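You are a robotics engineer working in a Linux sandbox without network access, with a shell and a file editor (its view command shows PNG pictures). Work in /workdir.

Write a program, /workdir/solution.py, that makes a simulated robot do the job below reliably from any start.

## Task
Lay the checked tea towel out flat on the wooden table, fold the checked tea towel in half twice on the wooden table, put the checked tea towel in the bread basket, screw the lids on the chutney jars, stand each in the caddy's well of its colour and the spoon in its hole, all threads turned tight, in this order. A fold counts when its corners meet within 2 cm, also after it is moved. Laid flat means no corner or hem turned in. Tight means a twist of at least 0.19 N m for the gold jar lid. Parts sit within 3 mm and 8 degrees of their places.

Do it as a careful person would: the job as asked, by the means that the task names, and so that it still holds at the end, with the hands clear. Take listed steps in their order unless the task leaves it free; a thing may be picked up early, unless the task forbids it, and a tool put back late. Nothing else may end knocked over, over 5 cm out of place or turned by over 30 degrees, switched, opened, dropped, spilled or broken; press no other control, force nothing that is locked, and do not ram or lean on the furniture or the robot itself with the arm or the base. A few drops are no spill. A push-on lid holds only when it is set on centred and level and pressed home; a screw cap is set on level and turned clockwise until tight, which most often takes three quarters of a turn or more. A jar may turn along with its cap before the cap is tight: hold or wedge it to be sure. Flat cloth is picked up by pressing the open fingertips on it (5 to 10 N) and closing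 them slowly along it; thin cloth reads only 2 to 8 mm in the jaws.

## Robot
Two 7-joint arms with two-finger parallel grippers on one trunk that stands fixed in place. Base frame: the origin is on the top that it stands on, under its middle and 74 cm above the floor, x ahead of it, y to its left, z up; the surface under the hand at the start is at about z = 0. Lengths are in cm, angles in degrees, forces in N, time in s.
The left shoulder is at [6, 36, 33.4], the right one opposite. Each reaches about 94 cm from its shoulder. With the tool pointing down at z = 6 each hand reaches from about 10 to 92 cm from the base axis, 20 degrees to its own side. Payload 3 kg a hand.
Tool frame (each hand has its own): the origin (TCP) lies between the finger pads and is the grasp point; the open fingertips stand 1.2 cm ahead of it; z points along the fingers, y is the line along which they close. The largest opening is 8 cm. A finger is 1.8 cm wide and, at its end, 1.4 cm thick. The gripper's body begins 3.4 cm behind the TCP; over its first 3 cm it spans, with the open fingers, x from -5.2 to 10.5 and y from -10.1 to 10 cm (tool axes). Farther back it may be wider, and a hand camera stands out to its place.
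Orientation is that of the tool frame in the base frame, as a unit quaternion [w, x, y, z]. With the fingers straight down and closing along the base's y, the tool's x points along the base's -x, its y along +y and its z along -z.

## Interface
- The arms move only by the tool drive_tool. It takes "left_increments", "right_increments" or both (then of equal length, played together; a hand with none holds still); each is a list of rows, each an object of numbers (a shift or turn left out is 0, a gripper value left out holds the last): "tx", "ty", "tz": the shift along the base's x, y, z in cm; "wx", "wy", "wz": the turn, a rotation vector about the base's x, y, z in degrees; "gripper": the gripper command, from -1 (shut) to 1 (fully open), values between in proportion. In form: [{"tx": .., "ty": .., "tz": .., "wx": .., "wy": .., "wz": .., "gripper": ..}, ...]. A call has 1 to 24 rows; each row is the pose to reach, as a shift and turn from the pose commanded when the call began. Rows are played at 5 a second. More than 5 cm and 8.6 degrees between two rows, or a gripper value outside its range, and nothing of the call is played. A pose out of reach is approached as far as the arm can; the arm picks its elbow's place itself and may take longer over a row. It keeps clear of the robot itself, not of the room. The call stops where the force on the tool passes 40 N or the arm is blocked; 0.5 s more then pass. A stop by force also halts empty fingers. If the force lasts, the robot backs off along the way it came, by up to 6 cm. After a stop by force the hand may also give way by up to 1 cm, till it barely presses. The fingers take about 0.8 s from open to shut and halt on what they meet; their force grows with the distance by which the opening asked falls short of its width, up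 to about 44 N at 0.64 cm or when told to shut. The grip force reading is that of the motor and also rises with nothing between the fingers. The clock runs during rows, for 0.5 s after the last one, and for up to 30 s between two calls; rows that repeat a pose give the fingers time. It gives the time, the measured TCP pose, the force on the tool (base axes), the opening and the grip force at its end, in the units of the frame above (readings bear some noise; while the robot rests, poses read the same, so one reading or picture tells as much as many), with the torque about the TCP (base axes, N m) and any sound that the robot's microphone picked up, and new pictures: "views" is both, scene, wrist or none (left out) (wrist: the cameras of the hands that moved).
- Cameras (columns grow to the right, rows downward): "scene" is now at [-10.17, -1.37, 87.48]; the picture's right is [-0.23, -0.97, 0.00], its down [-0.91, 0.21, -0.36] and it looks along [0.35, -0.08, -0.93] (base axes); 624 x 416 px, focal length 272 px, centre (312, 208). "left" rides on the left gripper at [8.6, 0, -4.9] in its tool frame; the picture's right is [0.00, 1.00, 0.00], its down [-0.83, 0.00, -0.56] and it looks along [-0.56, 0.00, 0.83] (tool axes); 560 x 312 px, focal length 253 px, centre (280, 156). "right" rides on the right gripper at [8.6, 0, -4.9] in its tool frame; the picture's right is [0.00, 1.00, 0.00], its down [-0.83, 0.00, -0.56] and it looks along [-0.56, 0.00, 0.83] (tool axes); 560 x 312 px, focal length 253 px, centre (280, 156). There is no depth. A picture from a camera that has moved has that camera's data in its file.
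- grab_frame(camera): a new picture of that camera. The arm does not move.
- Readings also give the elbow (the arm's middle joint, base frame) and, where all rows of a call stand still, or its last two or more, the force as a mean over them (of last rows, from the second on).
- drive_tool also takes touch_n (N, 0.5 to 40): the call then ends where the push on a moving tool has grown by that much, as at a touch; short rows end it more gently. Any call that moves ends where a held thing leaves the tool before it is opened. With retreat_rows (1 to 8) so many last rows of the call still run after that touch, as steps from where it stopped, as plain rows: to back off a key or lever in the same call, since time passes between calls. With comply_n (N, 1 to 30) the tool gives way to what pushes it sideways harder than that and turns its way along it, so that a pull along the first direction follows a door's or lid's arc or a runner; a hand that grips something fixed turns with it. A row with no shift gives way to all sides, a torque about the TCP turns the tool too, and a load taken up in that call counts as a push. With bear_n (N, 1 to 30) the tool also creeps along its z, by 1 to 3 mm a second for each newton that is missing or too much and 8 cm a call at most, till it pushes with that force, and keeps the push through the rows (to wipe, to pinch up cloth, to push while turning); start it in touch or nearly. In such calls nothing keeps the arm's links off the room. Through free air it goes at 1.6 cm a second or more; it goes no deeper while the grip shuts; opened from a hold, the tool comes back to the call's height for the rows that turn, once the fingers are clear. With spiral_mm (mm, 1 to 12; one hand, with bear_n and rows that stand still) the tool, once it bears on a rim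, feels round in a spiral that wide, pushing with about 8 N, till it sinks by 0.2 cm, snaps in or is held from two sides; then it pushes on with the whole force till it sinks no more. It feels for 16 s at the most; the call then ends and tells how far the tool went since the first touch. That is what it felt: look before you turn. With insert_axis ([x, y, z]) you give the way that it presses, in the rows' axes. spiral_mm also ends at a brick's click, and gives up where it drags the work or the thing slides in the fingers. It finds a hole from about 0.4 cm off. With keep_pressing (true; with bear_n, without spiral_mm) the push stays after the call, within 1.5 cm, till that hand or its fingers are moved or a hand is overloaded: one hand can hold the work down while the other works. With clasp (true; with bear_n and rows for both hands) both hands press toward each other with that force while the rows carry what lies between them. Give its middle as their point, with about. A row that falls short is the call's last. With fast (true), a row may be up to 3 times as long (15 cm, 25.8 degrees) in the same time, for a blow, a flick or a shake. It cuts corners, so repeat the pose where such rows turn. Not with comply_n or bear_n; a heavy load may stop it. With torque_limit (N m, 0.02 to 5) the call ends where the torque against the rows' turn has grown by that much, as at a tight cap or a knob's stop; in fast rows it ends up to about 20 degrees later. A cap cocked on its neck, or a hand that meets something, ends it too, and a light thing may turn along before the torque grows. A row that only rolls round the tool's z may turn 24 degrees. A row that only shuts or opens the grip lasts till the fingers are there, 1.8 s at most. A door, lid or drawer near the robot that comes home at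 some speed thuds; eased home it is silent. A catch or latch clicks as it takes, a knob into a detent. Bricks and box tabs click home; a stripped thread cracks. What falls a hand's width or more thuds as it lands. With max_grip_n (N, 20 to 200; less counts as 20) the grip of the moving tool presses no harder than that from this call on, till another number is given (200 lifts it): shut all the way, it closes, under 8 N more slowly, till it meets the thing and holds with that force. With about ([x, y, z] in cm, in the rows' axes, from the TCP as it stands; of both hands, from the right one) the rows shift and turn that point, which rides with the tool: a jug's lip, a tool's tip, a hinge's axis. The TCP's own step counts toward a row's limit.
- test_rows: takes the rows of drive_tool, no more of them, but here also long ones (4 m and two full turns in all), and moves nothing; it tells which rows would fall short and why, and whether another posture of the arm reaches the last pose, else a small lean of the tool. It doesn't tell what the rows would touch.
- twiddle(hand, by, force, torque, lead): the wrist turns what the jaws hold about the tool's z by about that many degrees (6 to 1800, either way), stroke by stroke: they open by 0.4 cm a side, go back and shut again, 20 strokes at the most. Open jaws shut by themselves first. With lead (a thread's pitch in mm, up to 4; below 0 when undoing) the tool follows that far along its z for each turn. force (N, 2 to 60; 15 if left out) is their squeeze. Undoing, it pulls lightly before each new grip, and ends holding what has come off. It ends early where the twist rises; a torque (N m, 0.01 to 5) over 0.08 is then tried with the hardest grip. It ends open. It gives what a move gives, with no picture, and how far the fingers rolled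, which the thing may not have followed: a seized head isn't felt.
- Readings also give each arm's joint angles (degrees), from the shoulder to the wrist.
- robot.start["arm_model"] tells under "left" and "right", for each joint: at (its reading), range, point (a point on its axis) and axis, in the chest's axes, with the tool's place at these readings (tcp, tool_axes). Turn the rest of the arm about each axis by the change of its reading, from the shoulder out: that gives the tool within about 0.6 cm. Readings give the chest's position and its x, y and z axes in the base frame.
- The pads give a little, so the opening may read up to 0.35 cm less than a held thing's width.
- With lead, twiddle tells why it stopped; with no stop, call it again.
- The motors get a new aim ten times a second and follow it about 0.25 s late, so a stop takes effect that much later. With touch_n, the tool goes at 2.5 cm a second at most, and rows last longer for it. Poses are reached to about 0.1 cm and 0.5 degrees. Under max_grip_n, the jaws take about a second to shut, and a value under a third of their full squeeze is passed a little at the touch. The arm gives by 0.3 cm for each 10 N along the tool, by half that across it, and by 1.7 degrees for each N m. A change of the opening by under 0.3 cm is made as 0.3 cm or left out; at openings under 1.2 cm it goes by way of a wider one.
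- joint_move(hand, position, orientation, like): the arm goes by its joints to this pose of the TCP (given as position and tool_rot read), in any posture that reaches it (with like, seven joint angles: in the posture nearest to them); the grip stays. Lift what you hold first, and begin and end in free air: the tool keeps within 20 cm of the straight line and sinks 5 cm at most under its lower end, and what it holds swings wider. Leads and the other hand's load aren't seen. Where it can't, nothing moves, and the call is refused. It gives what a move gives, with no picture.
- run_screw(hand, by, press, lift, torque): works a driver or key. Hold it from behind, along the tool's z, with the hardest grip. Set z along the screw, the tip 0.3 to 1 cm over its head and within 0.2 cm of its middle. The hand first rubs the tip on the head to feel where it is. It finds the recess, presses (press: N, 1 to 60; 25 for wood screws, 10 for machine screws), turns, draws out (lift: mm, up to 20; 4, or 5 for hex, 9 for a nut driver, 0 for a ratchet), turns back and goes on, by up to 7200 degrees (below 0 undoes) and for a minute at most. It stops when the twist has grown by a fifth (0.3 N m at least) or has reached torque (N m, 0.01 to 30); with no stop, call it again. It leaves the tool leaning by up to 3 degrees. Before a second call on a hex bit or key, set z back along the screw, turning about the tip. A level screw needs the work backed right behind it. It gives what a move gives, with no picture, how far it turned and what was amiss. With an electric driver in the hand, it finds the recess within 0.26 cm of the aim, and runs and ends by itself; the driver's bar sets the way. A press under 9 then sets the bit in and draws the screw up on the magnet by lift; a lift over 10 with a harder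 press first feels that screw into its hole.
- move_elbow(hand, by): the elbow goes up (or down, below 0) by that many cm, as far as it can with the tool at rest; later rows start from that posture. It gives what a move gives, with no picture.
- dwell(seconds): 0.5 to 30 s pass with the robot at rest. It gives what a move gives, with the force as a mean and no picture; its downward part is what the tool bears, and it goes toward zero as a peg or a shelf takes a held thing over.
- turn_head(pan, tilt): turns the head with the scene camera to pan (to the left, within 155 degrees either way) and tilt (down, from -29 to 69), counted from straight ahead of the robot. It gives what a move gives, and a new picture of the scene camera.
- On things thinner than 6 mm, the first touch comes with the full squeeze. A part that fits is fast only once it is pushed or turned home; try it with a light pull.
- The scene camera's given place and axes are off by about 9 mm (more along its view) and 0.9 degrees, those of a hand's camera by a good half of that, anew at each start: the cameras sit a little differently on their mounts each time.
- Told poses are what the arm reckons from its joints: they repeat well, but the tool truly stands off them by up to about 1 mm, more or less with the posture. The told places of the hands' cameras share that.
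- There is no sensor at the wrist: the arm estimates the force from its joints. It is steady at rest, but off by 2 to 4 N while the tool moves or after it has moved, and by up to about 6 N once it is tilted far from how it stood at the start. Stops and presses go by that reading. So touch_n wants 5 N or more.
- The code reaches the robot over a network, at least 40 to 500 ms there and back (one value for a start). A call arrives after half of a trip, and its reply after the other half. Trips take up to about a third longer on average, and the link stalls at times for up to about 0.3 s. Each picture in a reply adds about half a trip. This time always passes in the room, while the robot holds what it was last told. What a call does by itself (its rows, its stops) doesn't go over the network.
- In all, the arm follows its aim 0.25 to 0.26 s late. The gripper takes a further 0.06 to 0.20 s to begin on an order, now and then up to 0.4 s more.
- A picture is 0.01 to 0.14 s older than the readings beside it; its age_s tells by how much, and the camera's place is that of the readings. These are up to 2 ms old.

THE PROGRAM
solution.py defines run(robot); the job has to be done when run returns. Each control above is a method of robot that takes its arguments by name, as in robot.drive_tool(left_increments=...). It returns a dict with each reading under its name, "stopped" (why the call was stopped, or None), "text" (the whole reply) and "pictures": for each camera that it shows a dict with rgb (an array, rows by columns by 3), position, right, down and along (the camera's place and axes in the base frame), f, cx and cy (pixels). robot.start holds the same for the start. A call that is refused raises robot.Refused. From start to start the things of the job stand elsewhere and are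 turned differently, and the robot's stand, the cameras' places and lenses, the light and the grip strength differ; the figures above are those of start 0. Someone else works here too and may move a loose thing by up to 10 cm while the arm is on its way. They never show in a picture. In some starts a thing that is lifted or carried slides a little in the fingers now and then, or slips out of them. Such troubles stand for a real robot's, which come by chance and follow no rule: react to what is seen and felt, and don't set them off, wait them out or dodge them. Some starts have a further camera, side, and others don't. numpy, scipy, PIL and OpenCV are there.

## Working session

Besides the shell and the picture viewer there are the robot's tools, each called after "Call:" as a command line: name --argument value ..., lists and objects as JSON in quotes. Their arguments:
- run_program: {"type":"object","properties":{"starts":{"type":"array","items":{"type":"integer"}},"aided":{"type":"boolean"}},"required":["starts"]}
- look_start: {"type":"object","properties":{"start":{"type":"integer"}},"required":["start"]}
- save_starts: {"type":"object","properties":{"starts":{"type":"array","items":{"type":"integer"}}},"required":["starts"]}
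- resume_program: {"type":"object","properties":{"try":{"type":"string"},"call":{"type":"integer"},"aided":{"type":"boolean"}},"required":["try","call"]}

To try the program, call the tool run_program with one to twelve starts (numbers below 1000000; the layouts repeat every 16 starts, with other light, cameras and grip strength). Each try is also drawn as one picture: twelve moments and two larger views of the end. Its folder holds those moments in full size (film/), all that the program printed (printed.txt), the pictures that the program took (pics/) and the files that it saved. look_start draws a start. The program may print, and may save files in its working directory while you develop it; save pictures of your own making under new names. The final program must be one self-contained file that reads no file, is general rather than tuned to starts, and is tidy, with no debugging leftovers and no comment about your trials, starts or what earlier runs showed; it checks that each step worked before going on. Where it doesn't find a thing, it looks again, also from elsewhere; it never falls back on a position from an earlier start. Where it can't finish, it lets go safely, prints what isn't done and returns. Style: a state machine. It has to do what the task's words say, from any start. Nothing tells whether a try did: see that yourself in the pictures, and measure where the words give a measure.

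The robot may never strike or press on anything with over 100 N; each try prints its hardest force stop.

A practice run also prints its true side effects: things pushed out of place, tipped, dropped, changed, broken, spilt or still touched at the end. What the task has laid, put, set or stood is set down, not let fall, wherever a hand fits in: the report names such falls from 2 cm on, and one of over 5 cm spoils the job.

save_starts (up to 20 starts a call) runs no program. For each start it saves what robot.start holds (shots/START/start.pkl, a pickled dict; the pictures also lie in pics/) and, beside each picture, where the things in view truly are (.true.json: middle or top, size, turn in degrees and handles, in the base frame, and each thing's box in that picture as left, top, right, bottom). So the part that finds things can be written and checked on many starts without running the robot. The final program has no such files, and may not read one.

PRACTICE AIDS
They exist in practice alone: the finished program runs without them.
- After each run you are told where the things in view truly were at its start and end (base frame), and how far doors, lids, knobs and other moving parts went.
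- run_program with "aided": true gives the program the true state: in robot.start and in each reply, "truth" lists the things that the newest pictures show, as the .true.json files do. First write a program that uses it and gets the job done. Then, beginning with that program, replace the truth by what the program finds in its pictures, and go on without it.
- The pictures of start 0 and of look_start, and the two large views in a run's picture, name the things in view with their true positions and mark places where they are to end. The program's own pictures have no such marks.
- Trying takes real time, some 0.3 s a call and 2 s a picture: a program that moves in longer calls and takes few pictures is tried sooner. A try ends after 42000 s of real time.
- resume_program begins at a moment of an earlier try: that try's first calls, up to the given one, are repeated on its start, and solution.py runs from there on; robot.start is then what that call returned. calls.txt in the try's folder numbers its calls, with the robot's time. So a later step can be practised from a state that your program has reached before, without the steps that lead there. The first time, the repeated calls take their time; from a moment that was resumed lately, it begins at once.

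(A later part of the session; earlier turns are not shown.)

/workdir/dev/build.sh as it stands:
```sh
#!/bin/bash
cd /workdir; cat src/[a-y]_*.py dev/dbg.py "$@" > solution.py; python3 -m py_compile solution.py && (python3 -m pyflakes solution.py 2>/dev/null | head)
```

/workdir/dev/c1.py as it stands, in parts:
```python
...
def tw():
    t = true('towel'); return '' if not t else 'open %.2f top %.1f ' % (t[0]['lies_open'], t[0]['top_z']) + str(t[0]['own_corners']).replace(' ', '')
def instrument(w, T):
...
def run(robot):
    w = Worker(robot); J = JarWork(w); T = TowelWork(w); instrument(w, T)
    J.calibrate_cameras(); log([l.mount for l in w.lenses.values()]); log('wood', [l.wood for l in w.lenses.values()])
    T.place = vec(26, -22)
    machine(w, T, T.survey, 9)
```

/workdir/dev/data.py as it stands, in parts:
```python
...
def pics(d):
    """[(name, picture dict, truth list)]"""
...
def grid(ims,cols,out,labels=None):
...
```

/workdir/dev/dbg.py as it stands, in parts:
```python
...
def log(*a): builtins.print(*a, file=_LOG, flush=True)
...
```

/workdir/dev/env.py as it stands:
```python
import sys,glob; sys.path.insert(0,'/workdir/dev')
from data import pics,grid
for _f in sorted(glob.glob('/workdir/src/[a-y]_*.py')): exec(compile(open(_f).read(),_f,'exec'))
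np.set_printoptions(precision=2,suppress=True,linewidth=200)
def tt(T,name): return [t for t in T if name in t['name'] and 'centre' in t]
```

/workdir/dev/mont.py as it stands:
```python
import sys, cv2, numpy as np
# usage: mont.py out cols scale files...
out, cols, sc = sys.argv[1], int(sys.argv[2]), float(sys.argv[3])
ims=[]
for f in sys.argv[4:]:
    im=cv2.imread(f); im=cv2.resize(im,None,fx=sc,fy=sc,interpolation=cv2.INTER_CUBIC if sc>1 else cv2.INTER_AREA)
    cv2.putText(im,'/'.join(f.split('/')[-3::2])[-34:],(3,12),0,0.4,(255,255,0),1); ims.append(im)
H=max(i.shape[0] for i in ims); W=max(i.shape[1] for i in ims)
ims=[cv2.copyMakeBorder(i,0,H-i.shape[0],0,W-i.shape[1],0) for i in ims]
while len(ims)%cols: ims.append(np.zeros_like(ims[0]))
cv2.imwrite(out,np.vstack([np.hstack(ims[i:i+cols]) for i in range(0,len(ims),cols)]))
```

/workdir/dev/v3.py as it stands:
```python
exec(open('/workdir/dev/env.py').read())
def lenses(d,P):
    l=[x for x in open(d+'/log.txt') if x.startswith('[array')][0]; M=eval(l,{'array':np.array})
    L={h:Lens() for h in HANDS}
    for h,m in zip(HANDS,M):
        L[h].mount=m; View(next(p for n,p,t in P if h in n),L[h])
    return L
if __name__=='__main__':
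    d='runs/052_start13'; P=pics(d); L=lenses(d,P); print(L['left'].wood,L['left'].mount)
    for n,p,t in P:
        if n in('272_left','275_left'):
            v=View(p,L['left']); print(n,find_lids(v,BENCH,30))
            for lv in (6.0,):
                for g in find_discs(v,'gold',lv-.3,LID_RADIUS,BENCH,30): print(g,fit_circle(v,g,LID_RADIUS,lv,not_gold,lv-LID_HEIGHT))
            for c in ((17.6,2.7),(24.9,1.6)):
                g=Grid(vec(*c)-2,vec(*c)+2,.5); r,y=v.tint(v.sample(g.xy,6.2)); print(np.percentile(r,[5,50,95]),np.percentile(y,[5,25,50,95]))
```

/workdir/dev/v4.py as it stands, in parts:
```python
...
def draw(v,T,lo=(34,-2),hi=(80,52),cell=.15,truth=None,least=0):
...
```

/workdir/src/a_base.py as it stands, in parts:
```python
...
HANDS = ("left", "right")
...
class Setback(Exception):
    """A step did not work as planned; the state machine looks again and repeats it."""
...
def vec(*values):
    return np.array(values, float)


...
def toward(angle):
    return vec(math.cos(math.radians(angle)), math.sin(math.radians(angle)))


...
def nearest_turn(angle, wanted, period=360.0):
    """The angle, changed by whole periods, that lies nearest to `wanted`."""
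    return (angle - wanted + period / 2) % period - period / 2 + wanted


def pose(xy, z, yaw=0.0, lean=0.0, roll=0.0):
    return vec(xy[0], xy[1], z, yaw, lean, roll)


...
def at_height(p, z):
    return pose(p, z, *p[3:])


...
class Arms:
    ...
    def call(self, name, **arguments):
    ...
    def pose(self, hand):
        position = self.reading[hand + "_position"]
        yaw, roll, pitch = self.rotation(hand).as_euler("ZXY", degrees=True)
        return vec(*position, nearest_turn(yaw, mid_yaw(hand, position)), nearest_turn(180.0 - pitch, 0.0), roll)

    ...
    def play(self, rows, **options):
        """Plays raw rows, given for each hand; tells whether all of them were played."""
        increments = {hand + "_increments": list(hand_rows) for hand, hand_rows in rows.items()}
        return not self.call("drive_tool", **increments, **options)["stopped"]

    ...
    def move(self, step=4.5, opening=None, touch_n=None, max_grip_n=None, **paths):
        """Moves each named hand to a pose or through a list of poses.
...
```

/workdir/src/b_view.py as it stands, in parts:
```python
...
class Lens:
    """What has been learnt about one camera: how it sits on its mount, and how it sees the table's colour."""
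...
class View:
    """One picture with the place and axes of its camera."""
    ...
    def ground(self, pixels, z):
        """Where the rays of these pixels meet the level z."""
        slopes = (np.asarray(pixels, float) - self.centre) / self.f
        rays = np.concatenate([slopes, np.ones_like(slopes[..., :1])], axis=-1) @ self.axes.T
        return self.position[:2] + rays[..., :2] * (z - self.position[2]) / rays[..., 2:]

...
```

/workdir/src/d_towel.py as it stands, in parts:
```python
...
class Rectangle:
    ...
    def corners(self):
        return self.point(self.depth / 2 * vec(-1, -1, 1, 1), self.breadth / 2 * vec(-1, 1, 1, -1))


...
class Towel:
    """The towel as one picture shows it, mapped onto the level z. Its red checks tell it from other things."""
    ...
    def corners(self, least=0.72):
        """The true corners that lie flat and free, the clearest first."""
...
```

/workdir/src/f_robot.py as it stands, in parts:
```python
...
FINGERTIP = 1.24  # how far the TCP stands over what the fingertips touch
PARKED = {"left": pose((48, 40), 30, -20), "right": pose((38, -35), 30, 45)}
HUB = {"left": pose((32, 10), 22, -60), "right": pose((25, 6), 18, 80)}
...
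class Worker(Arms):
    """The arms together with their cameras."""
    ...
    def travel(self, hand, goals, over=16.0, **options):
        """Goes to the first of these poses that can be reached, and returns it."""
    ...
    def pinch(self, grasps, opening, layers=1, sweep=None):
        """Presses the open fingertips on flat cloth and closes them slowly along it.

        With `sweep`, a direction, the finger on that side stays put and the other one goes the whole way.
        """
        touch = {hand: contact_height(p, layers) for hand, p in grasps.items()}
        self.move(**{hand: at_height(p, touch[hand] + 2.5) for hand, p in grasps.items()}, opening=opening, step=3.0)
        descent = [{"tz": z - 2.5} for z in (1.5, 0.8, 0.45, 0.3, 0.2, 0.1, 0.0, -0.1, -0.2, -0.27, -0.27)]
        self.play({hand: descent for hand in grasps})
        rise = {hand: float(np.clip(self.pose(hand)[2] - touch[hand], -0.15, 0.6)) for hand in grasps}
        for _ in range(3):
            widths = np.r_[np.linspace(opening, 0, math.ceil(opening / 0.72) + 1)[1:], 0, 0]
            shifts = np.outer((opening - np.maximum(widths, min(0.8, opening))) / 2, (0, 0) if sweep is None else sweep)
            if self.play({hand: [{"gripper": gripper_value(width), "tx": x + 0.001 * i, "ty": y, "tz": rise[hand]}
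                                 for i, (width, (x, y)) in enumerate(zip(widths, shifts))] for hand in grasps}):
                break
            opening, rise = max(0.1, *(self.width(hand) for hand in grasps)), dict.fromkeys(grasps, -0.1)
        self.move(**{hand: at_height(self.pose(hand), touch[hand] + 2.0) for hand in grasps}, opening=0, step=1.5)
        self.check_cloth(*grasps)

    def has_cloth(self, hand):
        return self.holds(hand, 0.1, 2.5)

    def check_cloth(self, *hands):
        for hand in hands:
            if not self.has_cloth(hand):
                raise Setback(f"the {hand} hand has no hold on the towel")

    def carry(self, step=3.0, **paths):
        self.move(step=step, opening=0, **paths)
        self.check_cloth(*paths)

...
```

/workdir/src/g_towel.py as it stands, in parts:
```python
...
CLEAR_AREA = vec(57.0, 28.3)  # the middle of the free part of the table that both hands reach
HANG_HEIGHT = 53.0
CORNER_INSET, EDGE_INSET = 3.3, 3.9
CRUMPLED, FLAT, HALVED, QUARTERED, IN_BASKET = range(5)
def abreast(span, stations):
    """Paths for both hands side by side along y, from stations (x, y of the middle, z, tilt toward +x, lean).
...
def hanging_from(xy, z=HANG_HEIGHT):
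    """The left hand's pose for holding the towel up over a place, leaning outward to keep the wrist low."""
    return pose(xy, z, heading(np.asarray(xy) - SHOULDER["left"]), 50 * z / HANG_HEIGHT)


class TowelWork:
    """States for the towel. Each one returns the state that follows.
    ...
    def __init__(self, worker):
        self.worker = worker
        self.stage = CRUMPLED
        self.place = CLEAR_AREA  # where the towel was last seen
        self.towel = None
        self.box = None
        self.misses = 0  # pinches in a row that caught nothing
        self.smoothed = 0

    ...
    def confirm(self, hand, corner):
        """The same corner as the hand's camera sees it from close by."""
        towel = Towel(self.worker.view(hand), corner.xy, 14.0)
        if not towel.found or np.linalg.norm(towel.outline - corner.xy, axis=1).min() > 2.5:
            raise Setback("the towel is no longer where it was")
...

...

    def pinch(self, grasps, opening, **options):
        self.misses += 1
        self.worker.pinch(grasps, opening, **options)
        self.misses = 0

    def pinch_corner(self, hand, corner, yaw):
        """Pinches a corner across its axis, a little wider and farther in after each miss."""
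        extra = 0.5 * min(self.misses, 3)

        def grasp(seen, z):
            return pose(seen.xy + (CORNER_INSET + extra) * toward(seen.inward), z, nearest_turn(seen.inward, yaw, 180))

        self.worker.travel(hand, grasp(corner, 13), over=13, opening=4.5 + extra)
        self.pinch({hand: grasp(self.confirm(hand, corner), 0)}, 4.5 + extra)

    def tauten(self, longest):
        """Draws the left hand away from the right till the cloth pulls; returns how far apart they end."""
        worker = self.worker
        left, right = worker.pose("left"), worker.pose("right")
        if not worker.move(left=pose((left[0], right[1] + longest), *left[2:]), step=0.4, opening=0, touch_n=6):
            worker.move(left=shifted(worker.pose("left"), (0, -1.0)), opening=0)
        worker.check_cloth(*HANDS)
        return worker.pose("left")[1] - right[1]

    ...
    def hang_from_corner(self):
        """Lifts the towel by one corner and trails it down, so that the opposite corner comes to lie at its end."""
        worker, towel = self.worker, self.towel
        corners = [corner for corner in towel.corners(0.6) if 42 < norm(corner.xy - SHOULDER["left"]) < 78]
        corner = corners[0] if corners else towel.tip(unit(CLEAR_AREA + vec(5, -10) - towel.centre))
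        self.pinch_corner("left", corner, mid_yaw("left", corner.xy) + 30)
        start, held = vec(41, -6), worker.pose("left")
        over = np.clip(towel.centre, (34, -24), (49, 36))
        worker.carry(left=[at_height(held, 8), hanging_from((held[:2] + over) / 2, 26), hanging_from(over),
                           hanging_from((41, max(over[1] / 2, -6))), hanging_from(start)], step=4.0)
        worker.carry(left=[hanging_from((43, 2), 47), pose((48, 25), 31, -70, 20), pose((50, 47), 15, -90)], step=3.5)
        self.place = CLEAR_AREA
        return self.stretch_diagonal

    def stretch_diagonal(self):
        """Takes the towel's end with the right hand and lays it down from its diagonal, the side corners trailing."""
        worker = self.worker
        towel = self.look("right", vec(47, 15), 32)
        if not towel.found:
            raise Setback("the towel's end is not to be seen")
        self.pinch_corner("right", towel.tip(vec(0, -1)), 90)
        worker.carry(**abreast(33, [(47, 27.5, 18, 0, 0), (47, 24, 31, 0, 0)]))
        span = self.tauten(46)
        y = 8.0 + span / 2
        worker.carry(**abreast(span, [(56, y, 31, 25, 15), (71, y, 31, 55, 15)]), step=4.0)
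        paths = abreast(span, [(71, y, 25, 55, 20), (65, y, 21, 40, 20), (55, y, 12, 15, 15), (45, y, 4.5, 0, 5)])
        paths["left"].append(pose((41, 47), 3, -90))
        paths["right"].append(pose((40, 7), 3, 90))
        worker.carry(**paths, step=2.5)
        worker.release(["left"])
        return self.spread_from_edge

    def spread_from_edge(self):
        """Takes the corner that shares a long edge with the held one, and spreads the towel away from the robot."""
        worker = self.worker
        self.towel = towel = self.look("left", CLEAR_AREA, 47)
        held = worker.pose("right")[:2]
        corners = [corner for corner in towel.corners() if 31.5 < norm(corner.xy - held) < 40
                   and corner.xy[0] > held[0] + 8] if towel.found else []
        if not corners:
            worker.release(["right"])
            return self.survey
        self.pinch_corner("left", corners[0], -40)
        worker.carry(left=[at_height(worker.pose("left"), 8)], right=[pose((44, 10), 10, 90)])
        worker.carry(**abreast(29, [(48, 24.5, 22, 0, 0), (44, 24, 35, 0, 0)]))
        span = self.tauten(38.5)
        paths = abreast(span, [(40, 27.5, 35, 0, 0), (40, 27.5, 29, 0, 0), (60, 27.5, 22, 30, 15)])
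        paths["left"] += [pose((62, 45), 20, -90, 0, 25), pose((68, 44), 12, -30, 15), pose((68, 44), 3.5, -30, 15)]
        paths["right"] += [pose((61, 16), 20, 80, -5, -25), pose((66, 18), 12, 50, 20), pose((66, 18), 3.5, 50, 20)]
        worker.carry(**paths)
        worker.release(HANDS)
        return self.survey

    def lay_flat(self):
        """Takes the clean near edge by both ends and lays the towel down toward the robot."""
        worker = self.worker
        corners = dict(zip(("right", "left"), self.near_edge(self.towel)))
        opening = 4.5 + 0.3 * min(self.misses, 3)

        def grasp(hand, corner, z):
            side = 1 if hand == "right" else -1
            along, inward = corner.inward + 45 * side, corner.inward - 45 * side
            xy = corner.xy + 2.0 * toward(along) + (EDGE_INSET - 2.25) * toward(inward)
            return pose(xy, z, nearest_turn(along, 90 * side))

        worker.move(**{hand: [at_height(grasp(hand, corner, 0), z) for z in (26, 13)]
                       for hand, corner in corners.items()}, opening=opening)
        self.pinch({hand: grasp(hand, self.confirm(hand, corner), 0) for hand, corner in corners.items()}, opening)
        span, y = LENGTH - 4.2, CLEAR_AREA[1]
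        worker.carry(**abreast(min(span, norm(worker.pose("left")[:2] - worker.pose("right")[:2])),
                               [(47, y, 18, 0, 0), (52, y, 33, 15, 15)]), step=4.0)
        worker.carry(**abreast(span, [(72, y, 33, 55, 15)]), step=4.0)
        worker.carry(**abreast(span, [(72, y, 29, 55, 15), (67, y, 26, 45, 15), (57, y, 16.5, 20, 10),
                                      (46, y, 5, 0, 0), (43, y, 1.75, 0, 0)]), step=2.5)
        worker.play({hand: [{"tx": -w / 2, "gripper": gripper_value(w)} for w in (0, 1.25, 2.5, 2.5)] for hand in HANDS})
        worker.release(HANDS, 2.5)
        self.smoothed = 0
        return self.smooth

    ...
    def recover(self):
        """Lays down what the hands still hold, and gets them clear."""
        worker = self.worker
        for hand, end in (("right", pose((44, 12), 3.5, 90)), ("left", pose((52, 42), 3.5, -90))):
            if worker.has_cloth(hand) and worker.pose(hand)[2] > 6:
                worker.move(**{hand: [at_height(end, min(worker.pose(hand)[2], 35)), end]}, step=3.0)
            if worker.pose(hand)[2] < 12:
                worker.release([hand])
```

```bash
cd /workdir; tail -n +3 runs/054_start12/log.txt | cut -c1-200; cat > dev/v5.py <<'E'
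# usage: v5.py rundir... : maps of all towel pictures with truth
exec(open('/workdir/dev/v4.py').read().split("if __name__")[0])
import sys
ims=[];lab=[]
for d in sys.argv[1:]:
    d,*sel=d.split(':'); P=pics('runs/'+d); 
    try: L=lenses('runs/'+d,P)
    except Exception: L={h:Lens() for h in HANDS}
    for n,p,t in P:
        k=int(n.split('_')[0])
        if 'scene' in n or (sel and not any(int(a.split('-')[0])<=k<=int(a.split('-')[-1]) for a in sel[0].split(','))) or (not sel and k<48): continue
        v=View(p,L[n.split('_')[1]]); c=v.ground(vec(280,115),0); tw=tt(t or [],'towel')
        lo,hi=((34,-2),(80,52)) if c[1]>0 else (vec(28,-24)-(23,27),vec(28,-24)+(23,27))
        T=Towel(v,(vec(*lo)+hi)/2); ims.append(draw(v,T,lo,hi,.18,tw[0]['own_corners'] if tw else None,.5)); lab.append(d[-2:]+' '+n)
grid(ims,5,'/tmp/m.png',lab)
E
python3 dev/v5.py 054_start12
```

```text
survey 48.4 call 47
   look l True [ 24.68 -26.98] 23.1x18.6 y-24.2 s5.90 e0.19 (37.3,-20.2|0.87) (28.2,-40.6|0.84) 
         open 0.31 top 6.3 [[19.6,-16.6,0.1],[14.1,-22.2,2.0],[29.0,-35.4,0.3],[36.9,-20.6,0.1]]
hang_from_corner 52.5 call 56
   pinch l [  34.44  -22.23 -145.97] w0.00
SETBACK the left hand has no hold on the towel
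survey 74.4 call 66
   look l True [ 25.29 -27.33] 22.4x18.8 y-22.6 s6.05 e0.25 (28.2,-40.7|0.82) (37.7,-20.4|0.80) 
         open 0.31 top 6.3 [[19.6,-16.6,0.1],[14.1,-22.2,2.0],[29.0,-35.4,0.3],[37.8,-20.6,0.1]]
hang_from_corner 78.3 call 81
   pinch l [  34.4   -22.65 -145.76] w0.24
SETBACK the left hand fell short of [36.8, -16.8, 53.0, -59.1, 50.0, 0.0]
survey 106.1 call 93
   look l False  
         open 0.30 top 5.7 [[54.7,43.1,0.1],[46.5,22.0,0.1],[50.1,45.4,1.5],[51.0,45.8,1.9]]
   look l True [48.82 37.2 ] 16.2x25.5 y-39.2 s5.08 e0.20 (46.6,22.0|0.88) 
         open 0.30 top 5.7 [[54.7,43.1,0.1],[46.5,22.0,0.1],[50.1,45.4,1.5],[51.0,45.8,1.9]]
hang_from_corner 114.2 call 111
   pinch l [ 46.4   25.32 -86.68] w0.20
stretch_diagonal 139.9 call 121
   look r False [46.78 26.96] 26.0x11.6 y-37.4 s10.46 e0.14 (42.6,21.1|0.69) 
         open 0.35 top 14.9 [[42.5,35.3,0.3],[50.8,45.5,11.3],[48.8,20.0,0.8],[48.2,18.8,0.1]]
   pinch r [ 53.68  19.44 109.18] w0.00
SETBACK the right hand has no hold on the towel
survey 161.9 call 136
   look l True [51.09 33.37] 15.1x32.2 y8.8 s4.68 e0.19 (44.0,20.2|0.67) 
         open 0.35 top 5.5 [[42.4,35.5,0.3],[52.6,40.0,0.4],[50.1,20.2,0.8],[49.2,19.0,0.1]]
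hang_from_corner 169.8 call 141
   pinch l [ 55.22  19.65 -53.42] w0.44
end 194.2 call 151 454Traceback (most recent call last):
  File "/workdir/dev/v5.py", line 2, in <module>
    exec(open('/workdir/dev/v4.py').read().split("if __name__")[0])
    ~~~~^^^^^^^^^^^^^^^^^^^^^^^^^^^^^^^^^^^^^^^^^^^^^^^^^^^^^^^^^^^
  File "<string>", line 1
    exec(open('/workdir/dev/v3.py').read().split("
                                                 ^
SyntaxError: unterminated string literal (detected at line 1)
```

View /tmp/m.png

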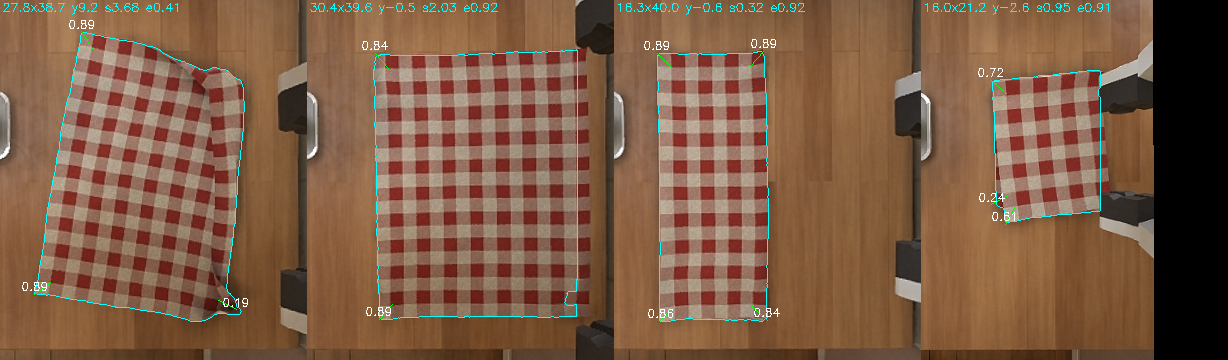

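```bash
cd /workdir; sed -i '1s/.*/exec(open("\/workdir\/dev\/v3.py").read().split("if __"+"name__")[0])/' dev/v4.py; python3 dev/v5.py 054_start12; python3 dev/mont.py /tmp/f.png 4 0.5 runs/054_start12/film/*; ls runs/054_start12/film
```

```text
00_0s.png
01_13s.png
02_34s.png
03_48s.png
04_71s.png
05_84s.png
06_101s.png
07_118s.png
08_135s.png
09_151s.png
10_181s.png
11_194s.png<string>:6: RuntimeWarning: divide by zero encountered in divide
<string>:6: RuntimeWarning: invalid value encountered in divide
<string>:6: RuntimeWarning: invalid value encountered in cast
```

View /tmp/m.png

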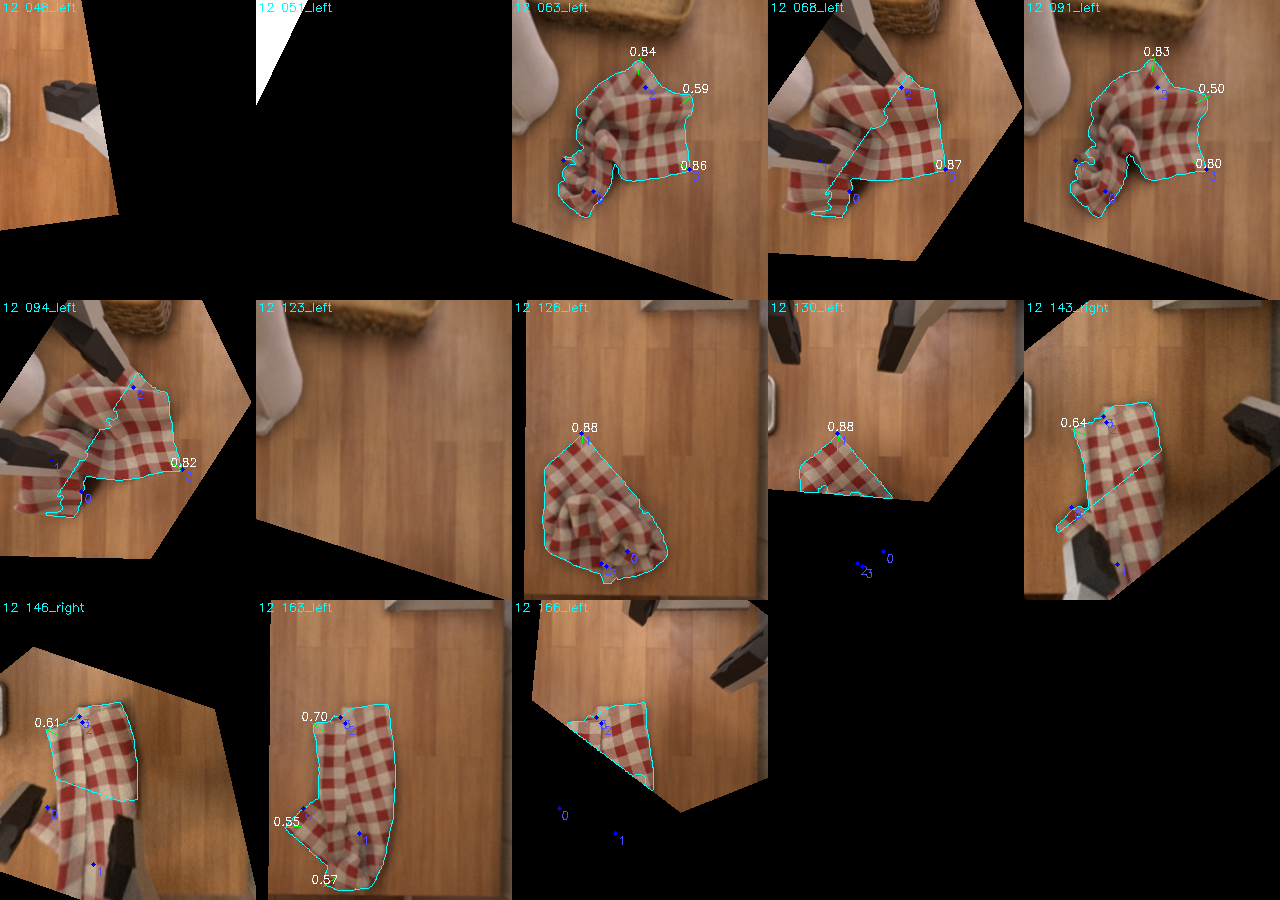

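```bash
cd /workdir; awk '$2>118 && $2<145' runs/054_start12/calls.txt | tr '\n' ';'; cat > dev/x1.py <<'E'
exec_ = None
def run(robot):
    w = Worker(robot); T = TowelWork(w); instrument(w, T)
    def peek(tag): w.call('grab_frame', camera='scene'); log(tag, w.pose('left'), tw())
    w.call('turn_head', pan=-5, tilt=45); peek('start')
    w.carry(left=hanging_from((41, -6))); peek('hang'); w.call('dwell', seconds=2); peek('rest')
    for k in range(2):
        w.play({'left': [{'tz': z, 'gripper': -1} for z in (4, 4, -4, 4, -4, 4, -4, 4, 0, 0)]}, fast=True); peek('shaken')
    w.carry(left=[hanging_from((43, 2), 47)], step=3.5); peek('a')
    w.carry(left=[pose((48, 25), 31, -70, 20)], step=3.5); peek('b')
    w.carry(left=[pose((50, 47), 15, -90)], step=3.5); peek('c')
E
sed -n '/^def run/q;p' dev/c1.py > dev/clib.py; dev/build.sh dev/clib.py dev/x1.py
```

```text
113 118.2 s drive_tool;114 118.3 s grab_frame;115 119.7 s drive_tool;116 122.5 s drive_tool;117 126.4 s drive_tool;118 127.4 s drive_tool;119 132.7 s drive_tool;120 135.2 s drive_tool;121 139.9 s drive_tool;122 140.0 s test_rows;123 143.3 s drive_tool;124 143.4 s grab_frame;125 143.7 s test_rows;
```

Call:
resume_program --try "054_start12" --call 120 --aided true

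```text
start 12: the program ran to its end; ended at 152 s after 16 calls; force stops 0; side effects: naan towel is still touched; picture: runs/055_start12/film.png
truly, at the start (base frame, cm): checked tea towel middle [22.6, -24.2, 1.8], its own corners [[19.6, -16.6, 0.1], [14.1, -22.2, 2.0], [29.0, -35.4, 0.3], [36.9, -20.6, 0.1]], 31% lying open; wooden table top [36.9, -26.2, 0.0], turned -90.0 degrees; wooden caddy middle [22.7, 3.1, 1.2], turned -76.0 degrees; cilantro chutney jar middle [31.1, 17.5, 3.0], turned -90.0 degrees; tomato chutney jar middle [23.3, 17.5, 3.0], turned -90.0 degrees; chutney spoon middle [19.4, 14.3, 6.3], turned -90.0 degrees; gold jar lid middle [15.5, 17.5, 1.1], turned -90.0 degrees; gold jar lid middle [7.7, 17.5, 1.1], turned -90.0 degrees; leaflet middle [65.8, -21.2, 13.3], turned -92.0 degrees; bread basket middle [22.8, -56.3, 2.0], turned -83.0 degrees; narrow dish middle [19.4, 17.5, 1.3], turned -90.0 degrees
truly, at the end (base frame, cm): checked tea towel middle [50.1, 35.1, 2.7], its own corners [[41.5, 34.6, 0.1], [50.4, 45.4, 11.0], [38.0, 23.8, 0.1], [48.0, 15.2, 0.1]], 40% lying open; wooden table top [36.9, -26.2, 0.0], turned -90.0 degrees; wooden caddy middle [22.7, 3.1, 1.2], turned -76.0 degrees; cilantro chutney jar middle [31.1, 17.5, 3.0], turned -90.0 degrees; tomato chutney jar middle [23.3, 17.5, 3.0], turned -90.0 degrees; chutney spoon middle [19.4, 14.3, 6.3], turned -90.0 degrees; gold jar lid middle [15.5, 17.5, 1.1], turned -90.0 degrees; gold jar lid middle [7.7, 17.5, 1.1], turned -90.0 degrees; leaflet middle [65.8, -21.2, 13.3], turned -92.0 degrees; bread basket middle [22.8, -56.3, 2.0], turned -83.0 degrees
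```

```bash
cd /workdir; cat runs/055_start12/log.txt | cut -c1-170; python3 - <<'E'
import cv2,glob,numpy as np
F=sorted(glob.glob('/workdir/runs/055_start12/pics/*scene.png'))[-8:]
cv2.imwrite('/tmp/m.png',np.hstack([cv2.resize(cv2.imread(F[i])[60:330,150:400],None,fx=1.3,fy=1.3) for i in (1,4,5,6)]))
E
```

```text
start [ 41.03  -5.99  53.   -50.06  50.17   0.03] open 0.13 top 52.3 [[43.2,-7.9,24.7],[44.2,-8.1,51.0],[45.0,-9.4,17.0],[44.8,3.5,8.6]]
hang [ 41.03  -5.99  52.99 -50.06  50.17   0.03] open 0.12 top 52.3 [[41.2,-10.3,24.8],[44.2,-8.2,51.0],[42.3,-13.0,17.4],[45.3,-2.8,7.9]]
rest [ 41.03  -5.99  52.99 -50.06  50.17   0.03] open 0.13 top 52.3 [[41.8,-9.4,24.7],[44.2,-8.2,51.0],[43.0,-11.9,17.1],[45.8,0.7,8.3]]
shaken [ 41.02  -5.95  53.04 -50.03  50.03  -0.03] open 0.12 top 52.3 [[43.8,-9.6,25.0],[44.2,-8.1,51.0],[41.2,-11.6,17.1],[45.7,0.2,7.9]]
shaken [ 41.02  -5.99  53.05 -50.03  50.03  -0.03] open 0.11 top 52.3 [[43.9,-8.9,25.0],[44.2,-8.2,51.0],[40.5,-10.9,16.9],[45.8,0.0,7.9]]
a [ 42.97   2.07  46.89 -42.97  44.11  -0.19] open 0.13 top 46.3 [[46.4,2.1,18.9],[46.2,0.5,44.5],[43.4,1.8,10.5],[49.3,12.9,3.1]]
b [ 48.01  24.97  31.08 -69.71  20.12   0.12] open 0.20 top 30.7 [[46.0,25.9,3.1],[49.5,22.8,27.7],[42.6,17.0,0.3],[44.1,13.7,0.1]]
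c [ 50.    47.02  14.9  -90.    -0.32  -0.16] open 0.40 top 14.8 [[41.5,34.6,0.1],[50.4,45.4,11.0],[38.0,23.8,0.1],[48.0,15.2,0.1]]
```

View /tmp/m.png

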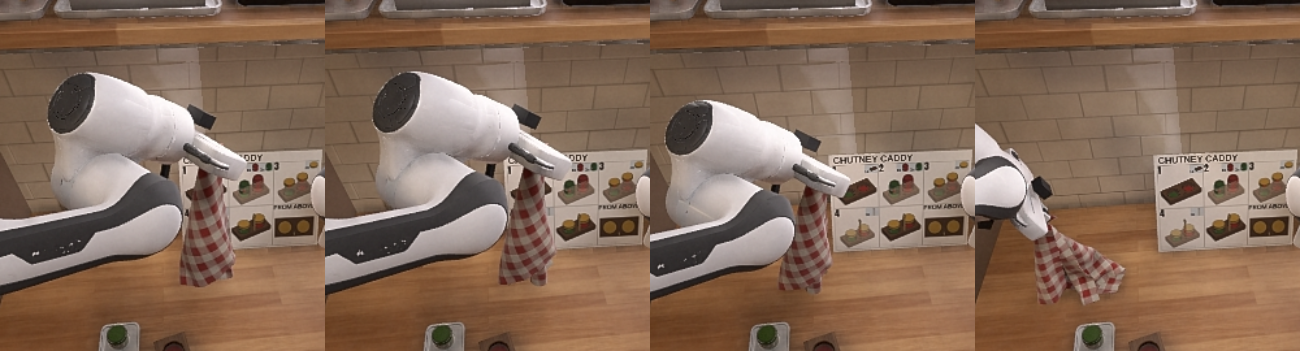

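```bash
cd /workdir; python3 - <<'E'
p='src/g_towel.py'; s=open(p).read()
a=s.index("    def pinch(self, grasps"); b=s.index("    def tauten")
s=s[:a]+'''    def pinch_corner(self, hand, corner, yaw):
        """Pinches a corner across its axis, a little wider and farther in after each miss."""
        for opening in (5.0, 5.5, 6.0):
            def grasp(z):
                xy = corner.xy + (opening - 1.2) * toward(corner.inward)
                return pose(xy, z, nearest_turn(corner.inward, yaw, 180))

            self.worker.travel(hand, grasp(13), over=13, opening=opening)
            corner = self.confirm(hand, corner)
            if self.worker.pinch({hand: grasp(0)}, opening):
                return
        raise Setback("the towel's corner could not be pinched")

'''+s[b:]
s=s.replace("CORNER_INSET, EDGE_INSET = 3.3, 3.9","EDGE_INSET = 3.9  # how far inside an edge the inner finger is set")
s=s.replace('''        self.pinch({hand: grasp(hand, self.confirm(hand, corner), 0) for hand, corner in corners.items()}, opening)
''','''        self.pinch_both({hand: grasp(hand, self.confirm(hand, corner), 0) for hand, corner in corners.items()}, 4.5)
''')
s=s.replace("        opening = 4.5 + 0.3 * min(self.misses, 3)\n","").replace("corners.items()}, opening=opening)","corners.items()}, opening=4.5)")
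s=s.replace("        self.misses = 0  # pinches in a row that caught nothing\n","")
s=s.replace('''    def tauten''','''    def pinch_both(self, grasps, opening):
        """Pinches with both hands at once; a hand that misses tries again, wider."""
        for extra in (0.0, 0.5, 1.0):
            if self.worker.pinch(grasps, opening + extra):
                return
            grasps = {hand: p for hand, p in grasps.items() if not self.worker.has_cloth(hand)}
        raise Setback("the towel could not be pinched")

    def tauten''')
s=s.replace('''        start, held = vec(41, -6), worker.pose("left")
''','''        start, held = vec(42, -14), worker.pose("left")
''')
s=s.replace("max(over[1] / 2, -6))), hanging_from(start)]","(over[1] + start[1]) / 2)), hanging_from(start)]")
s=s.replace('''left=[hanging_from((43, 2), 47), pose((48, 25), 31, -70, 20), pose((50, 47), 15, -90)], step=3.5)''','''left=[hanging_from((43, -8), 41), pose((46, 16), 27, -70, 20), pose((52, 47), 14, -90)], step=3.0)''')
s=s.replace('''                worker.move(**{hand: [at_height(end''','''                self.place = CLEAR_AREA
                worker.move(**{hand: [at_height(end''')
s=s.replace("span = self.tauten(46)","span = self.tauten(45)").replace("abreast(33, [(47, 27.5","abreast(32, [(47, 27.5").replace("abreast(29, [(48","abreast(28, [(48")
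open(p,'w').write(s)
p='src/f_robot.py'; s=open(p).read()
s=s.replace('''step=1.5)
        self.check_cloth(*grasps)
''','''step=1.5)
        return all(self.has_cloth(hand) for hand in grasps)
''').replace("closes them slowly along it.","closes them slowly along it; tells whether they hold it.")
s=s.replace('''"right": pose((38, -35), 30, 45)}''','''"right": pose((38, -52), 30, 30)}''')
open(p,'w').write(s)
s=open('dev/c1.py').read().replace("T.survey, 9)","T.survey, 13)"); open('dev/c1.py','w').write(s)
E
dev/build.sh dev/c1.py
```

```text
(no output)
```

Call:
run_program --starts '[1,4,5,13]' --aided true

```text
start 1: the program ran to its end; ended at 361 s after 195 calls; force stops 0; side effects: none; picture: runs/056_start1/film.png
truly, at the start (base frame, cm): checked tea towel middle [22.6, -24.2, 1.8], its own corners [[19.6, -16.6, 0.1], [14.1, -22.2, 2.0], [29.0, -35.4, 0.3], [36.9, -20.6, 0.1]], 31% lying open; wooden table top [36.9, -26.2, 0.0], turned -90.0 degrees; wooden caddy middle [23.9, 1.7, 1.2], turned -74.0 degrees; cilantro chutney jar middle [30.9, 18.0, 3.0], turned -93.0 degrees; tomato chutney jar middle [23.2, 18.5, 3.0], turned -93.0 degrees; chutney spoon middle [19.1, 15.5, 6.3], turned -93.0 degrees; gold jar lid middle [15.4, 18.9, 1.1], turned -93.0 degrees; gold jar lid middle [7.6, 19.4, 1.1], turned -93.0 degrees; leaflet middle [63.5, -19.4, 13.3], turned -84.0 degrees; bread basket middle [16.4, -58.5, 2.0], turned -92.0 degrees
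truly, at the end (base frame, cm): checked tea towel middle [46.5, 25.2, 0.5], its own corners [[47.3, 13.8, 1.6], [48.9, 7.4, 0.4], [65.2, 38.0, 0.1], [36.1, 44.9, 0.1]], 68% lying open; wooden table top [36.9, -26.2, 0.0], turned -90.0 degrees; wooden caddy middle [23.9, 1.7, 1.2], turned -74.0 degrees; cilantro chutney jar middle [30.9, 18.0, 3.0], turned -93.0 degrees; tomato chutney jar middle [23.2, 18.5, 3.0], turned -93.0 degrees; chutney spoon middle [19.1, 15.5, 6.3], turned -93.0 degrees; gold jar lid middle [15.4, 18.9, 1.1], turned -93.0 degrees; gold jar lid middle [7.6, 19.4, 1.1], turned -93.0 degrees; bread basket middle [16.4, -58.5, 2.0], turned -92.0 degrees; leaflet middle [63.0, -21.6, 13.3], turned -84.0 degrees

start 4: the program ran to its end; ended at 414 s after 197 calls; force stops 0; side effects: none; picture: runs/056_start4/film.png
truly, at the start (base frame, cm): checked tea towel middle [22.6, -24.2, 1.8], its own corners [[19.6, -16.6, 0.1], [14.1, -22.2, 2.0], [29.0, -35.4, 0.3], [36.9, -20.6, 0.1]], 31% lying open; wooden table top [36.9, -26.2, 0.0], turned -90.0 degrees; bread basket top [20.5, -56.4, 0.5], turned -84.0 degrees; wooden caddy middle [23.6, 2.9, 1.2], turned -89.0 degrees; cilantro chutney jar middle [30.8, 17.1, 3.0], turned -97.0 degrees; tomato chutney jar middle [23.0, 18.1, 3.0], turned -97.0 degrees; chutney spoon middle [18.8, 15.4, 6.3], turned -97.0 degrees; gold jar lid middle [15.3, 19.1, 1.1], turned -97.0 degrees; gold jar lid middle [7.6, 20.1, 1.1], turned -97.0 degrees; leaflet middle [64.7, -18.5, 13.3], turned -90.0 degrees; bread basket middle [20.5, -56.4, 2.0], turned -84.0 degrees
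truly, at the end (base frame, cm): checked tea towel middle [65.9, 35.7, 1.3], its own corners [[69.5, 33.4, 0.1], [65.0, 14.7, 0.1], [70.7, 40.4, 0.6], [54.9, 41.7, 0.8]], 28% lying open; wooden table top [36.9, -26.2, 0.0], turned -90.0 degrees; bread basket top [20.5, -56.4, 0.5], turned -84.0 degrees; wooden caddy middle [23.6, 2.9, 1.2], turned -89.0 degrees; cilantro chutney jar middle [30.8, 17.1, 3.0], turned -97.0 degrees; tomato chutney jar middle [23.0, 18.1, 3.0], turned -97.0 degrees; chutney spoon middle [18.8, 15.4, 6.3], turned -97.0 degrees; gold jar lid middle [15.3, 19.1, 1.1], turned -97.0 degrees; gold jar lid middle [7.6, 20.1, 1.1], turned -97.0 degrees; bread basket middle [20.5, -56.4, 2.0], turned -84.0 degrees

start 5: the program ran to its end; ended at 365 s after 201 calls; force stops 0; side effects: none; picture: runs/056_start5/film.png
truly, at the start (base frame, cm): checked tea towel middle [22.6, -24.2, 1.8], its own corners [[19.6, -16.6, 0.1], [14.1, -22.2, 2.0], [29.0, -35.4, 0.3], [36.9, -20.6, 0.1]], 31% lying open; wooden table top [36.9, -26.2, 0.0], turned -90.0 degrees; wooden caddy middle [19.7, 2.0, 1.2], turned -118.0 degrees; cilantro chutney jar middle [31.1, 17.5, 3.0], turned -90.0 degrees; tomato chutney jar middle [23.3, 17.5, 3.0], turned -90.0 degrees; chutney spoon middle [19.4, 14.3, 6.3], turned -90.0 degrees; gold jar lid middle [15.5, 17.5, 1.1], turned -90.0 degrees; gold jar lid middle [7.7, 17.5, 1.1], turned -90.0 degrees; leaflet middle [63.0, -19.5, 13.3], turned -85.0 degrees; bread basket middle [17.9, -57.8, 2.0], turned -83.0 degrees
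truly, at the end (base frame, cm): checked tea towel middle [65.1, 35.4, 1.2], its own corners [[62.9, 39.1, 0.1], [63.4, 14.9, 1.0], [71.4, 39.8, 0.7], [59.2, 41.2, 0.3]], 28% lying open; wooden table top [36.9, -26.2, 0.0], turned -90.0 degrees; wooden caddy middle [19.7, 2.0, 1.2], turned -118.0 degrees; cilantro chutney jar middle [32.4, 16.8, 3.0], turned -92.0 degrees; tomato chutney jar middle [24.6, 17.0, 3.0], turned -92.0 degrees; chutney spoon middle [20.8, 13.9, 6.3], turned -93.0 degrees; gold jar lid middle [16.9, 17.3, 1.1], turned -92.0 degrees; gold jar lid middle [9.1, 17.6, 1.1], turned -92.0 degrees; bread basket middle [17.9, -57.8, 2.0], turned -83.0 degrees; leaflet middle [61.3, -23.9, 13.3], turned -85.0 degrees

start 13: the program ran to its end; ended at 382 s after 193 calls; force stops 0; side effects: none; picture: runs/056_start13/film.png
truly, at the start (base frame, cm): checked tea towel middle [22.6, -24.2, 1.8], its own corners [[19.6, -16.6, 0.1], [14.1, -22.2, 2.0], [29.0, -35.4, 0.3], [36.9, -20.6, 0.1]], 31% lying open; wooden table top [36.9, -26.2, 0.0], turned -90.0 degrees; bread basket top [20.9, -58.8, 0.5], turned -92.0 degrees; wooden caddy middle [21.2, 2.3, 1.2], turned -99.0 degrees; cilantro chutney jar middle [30.9, 23.8, 3.0], turned -78.0 degrees; tomato chutney jar middle [23.3, 22.2, 3.0], turned -78.0 degrees; chutney spoon middle [20.2, 18.2, 6.3], turned -78.0 degrees; gold jar lid middle [15.7, 20.6, 1.1], turned -78.0 degrees; gold jar lid middle [8.0, 18.9, 1.1], turned -78.0 degrees; leaflet middle [62.4, -24.8, 13.3], turned -96.0 degrees; bread basket middle [20.9, -58.8, 2.0], turned -92.0 degrees
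truly, at the end (base frame, cm): checked tea towel middle [59.0, 27.9, 0.2], its own corners [[43.3, 47.2, 0.1], [74.5, 47.2, 0.1], [74.2, 7.8, 0.4], [43.3, 9.5, 1.5]], 98% lying open; wooden table top [36.9, -26.2, 0.0], turned -90.0 degrees; bread basket top [20.9, -58.8, 0.5], turned -92.0 degrees; wooden caddy middle [21.2, 2.3, 1.2], turned -99.0 degrees; cilantro chutney jar middle [30.9, 23.8, 3.0], turned -78.0 degrees; tomato chutney jar middle [23.3, 22.2, 3.0], turned -78.0 degrees; chutney spoon middle [20.2, 18.2, 6.3], turned -78.0 degrees; gold jar lid middle [15.7, 20.6, 1.1], turned -78.0 degrees; gold jar lid middle [8.0, 18.9, 1.1], turned -78.0 degrees; bread basket middle [20.9, -58.8, 2.0], turned -92.0 degrees; leaflet middle [62.4, -24.8, 13.3], turned -96.0 degrees
```

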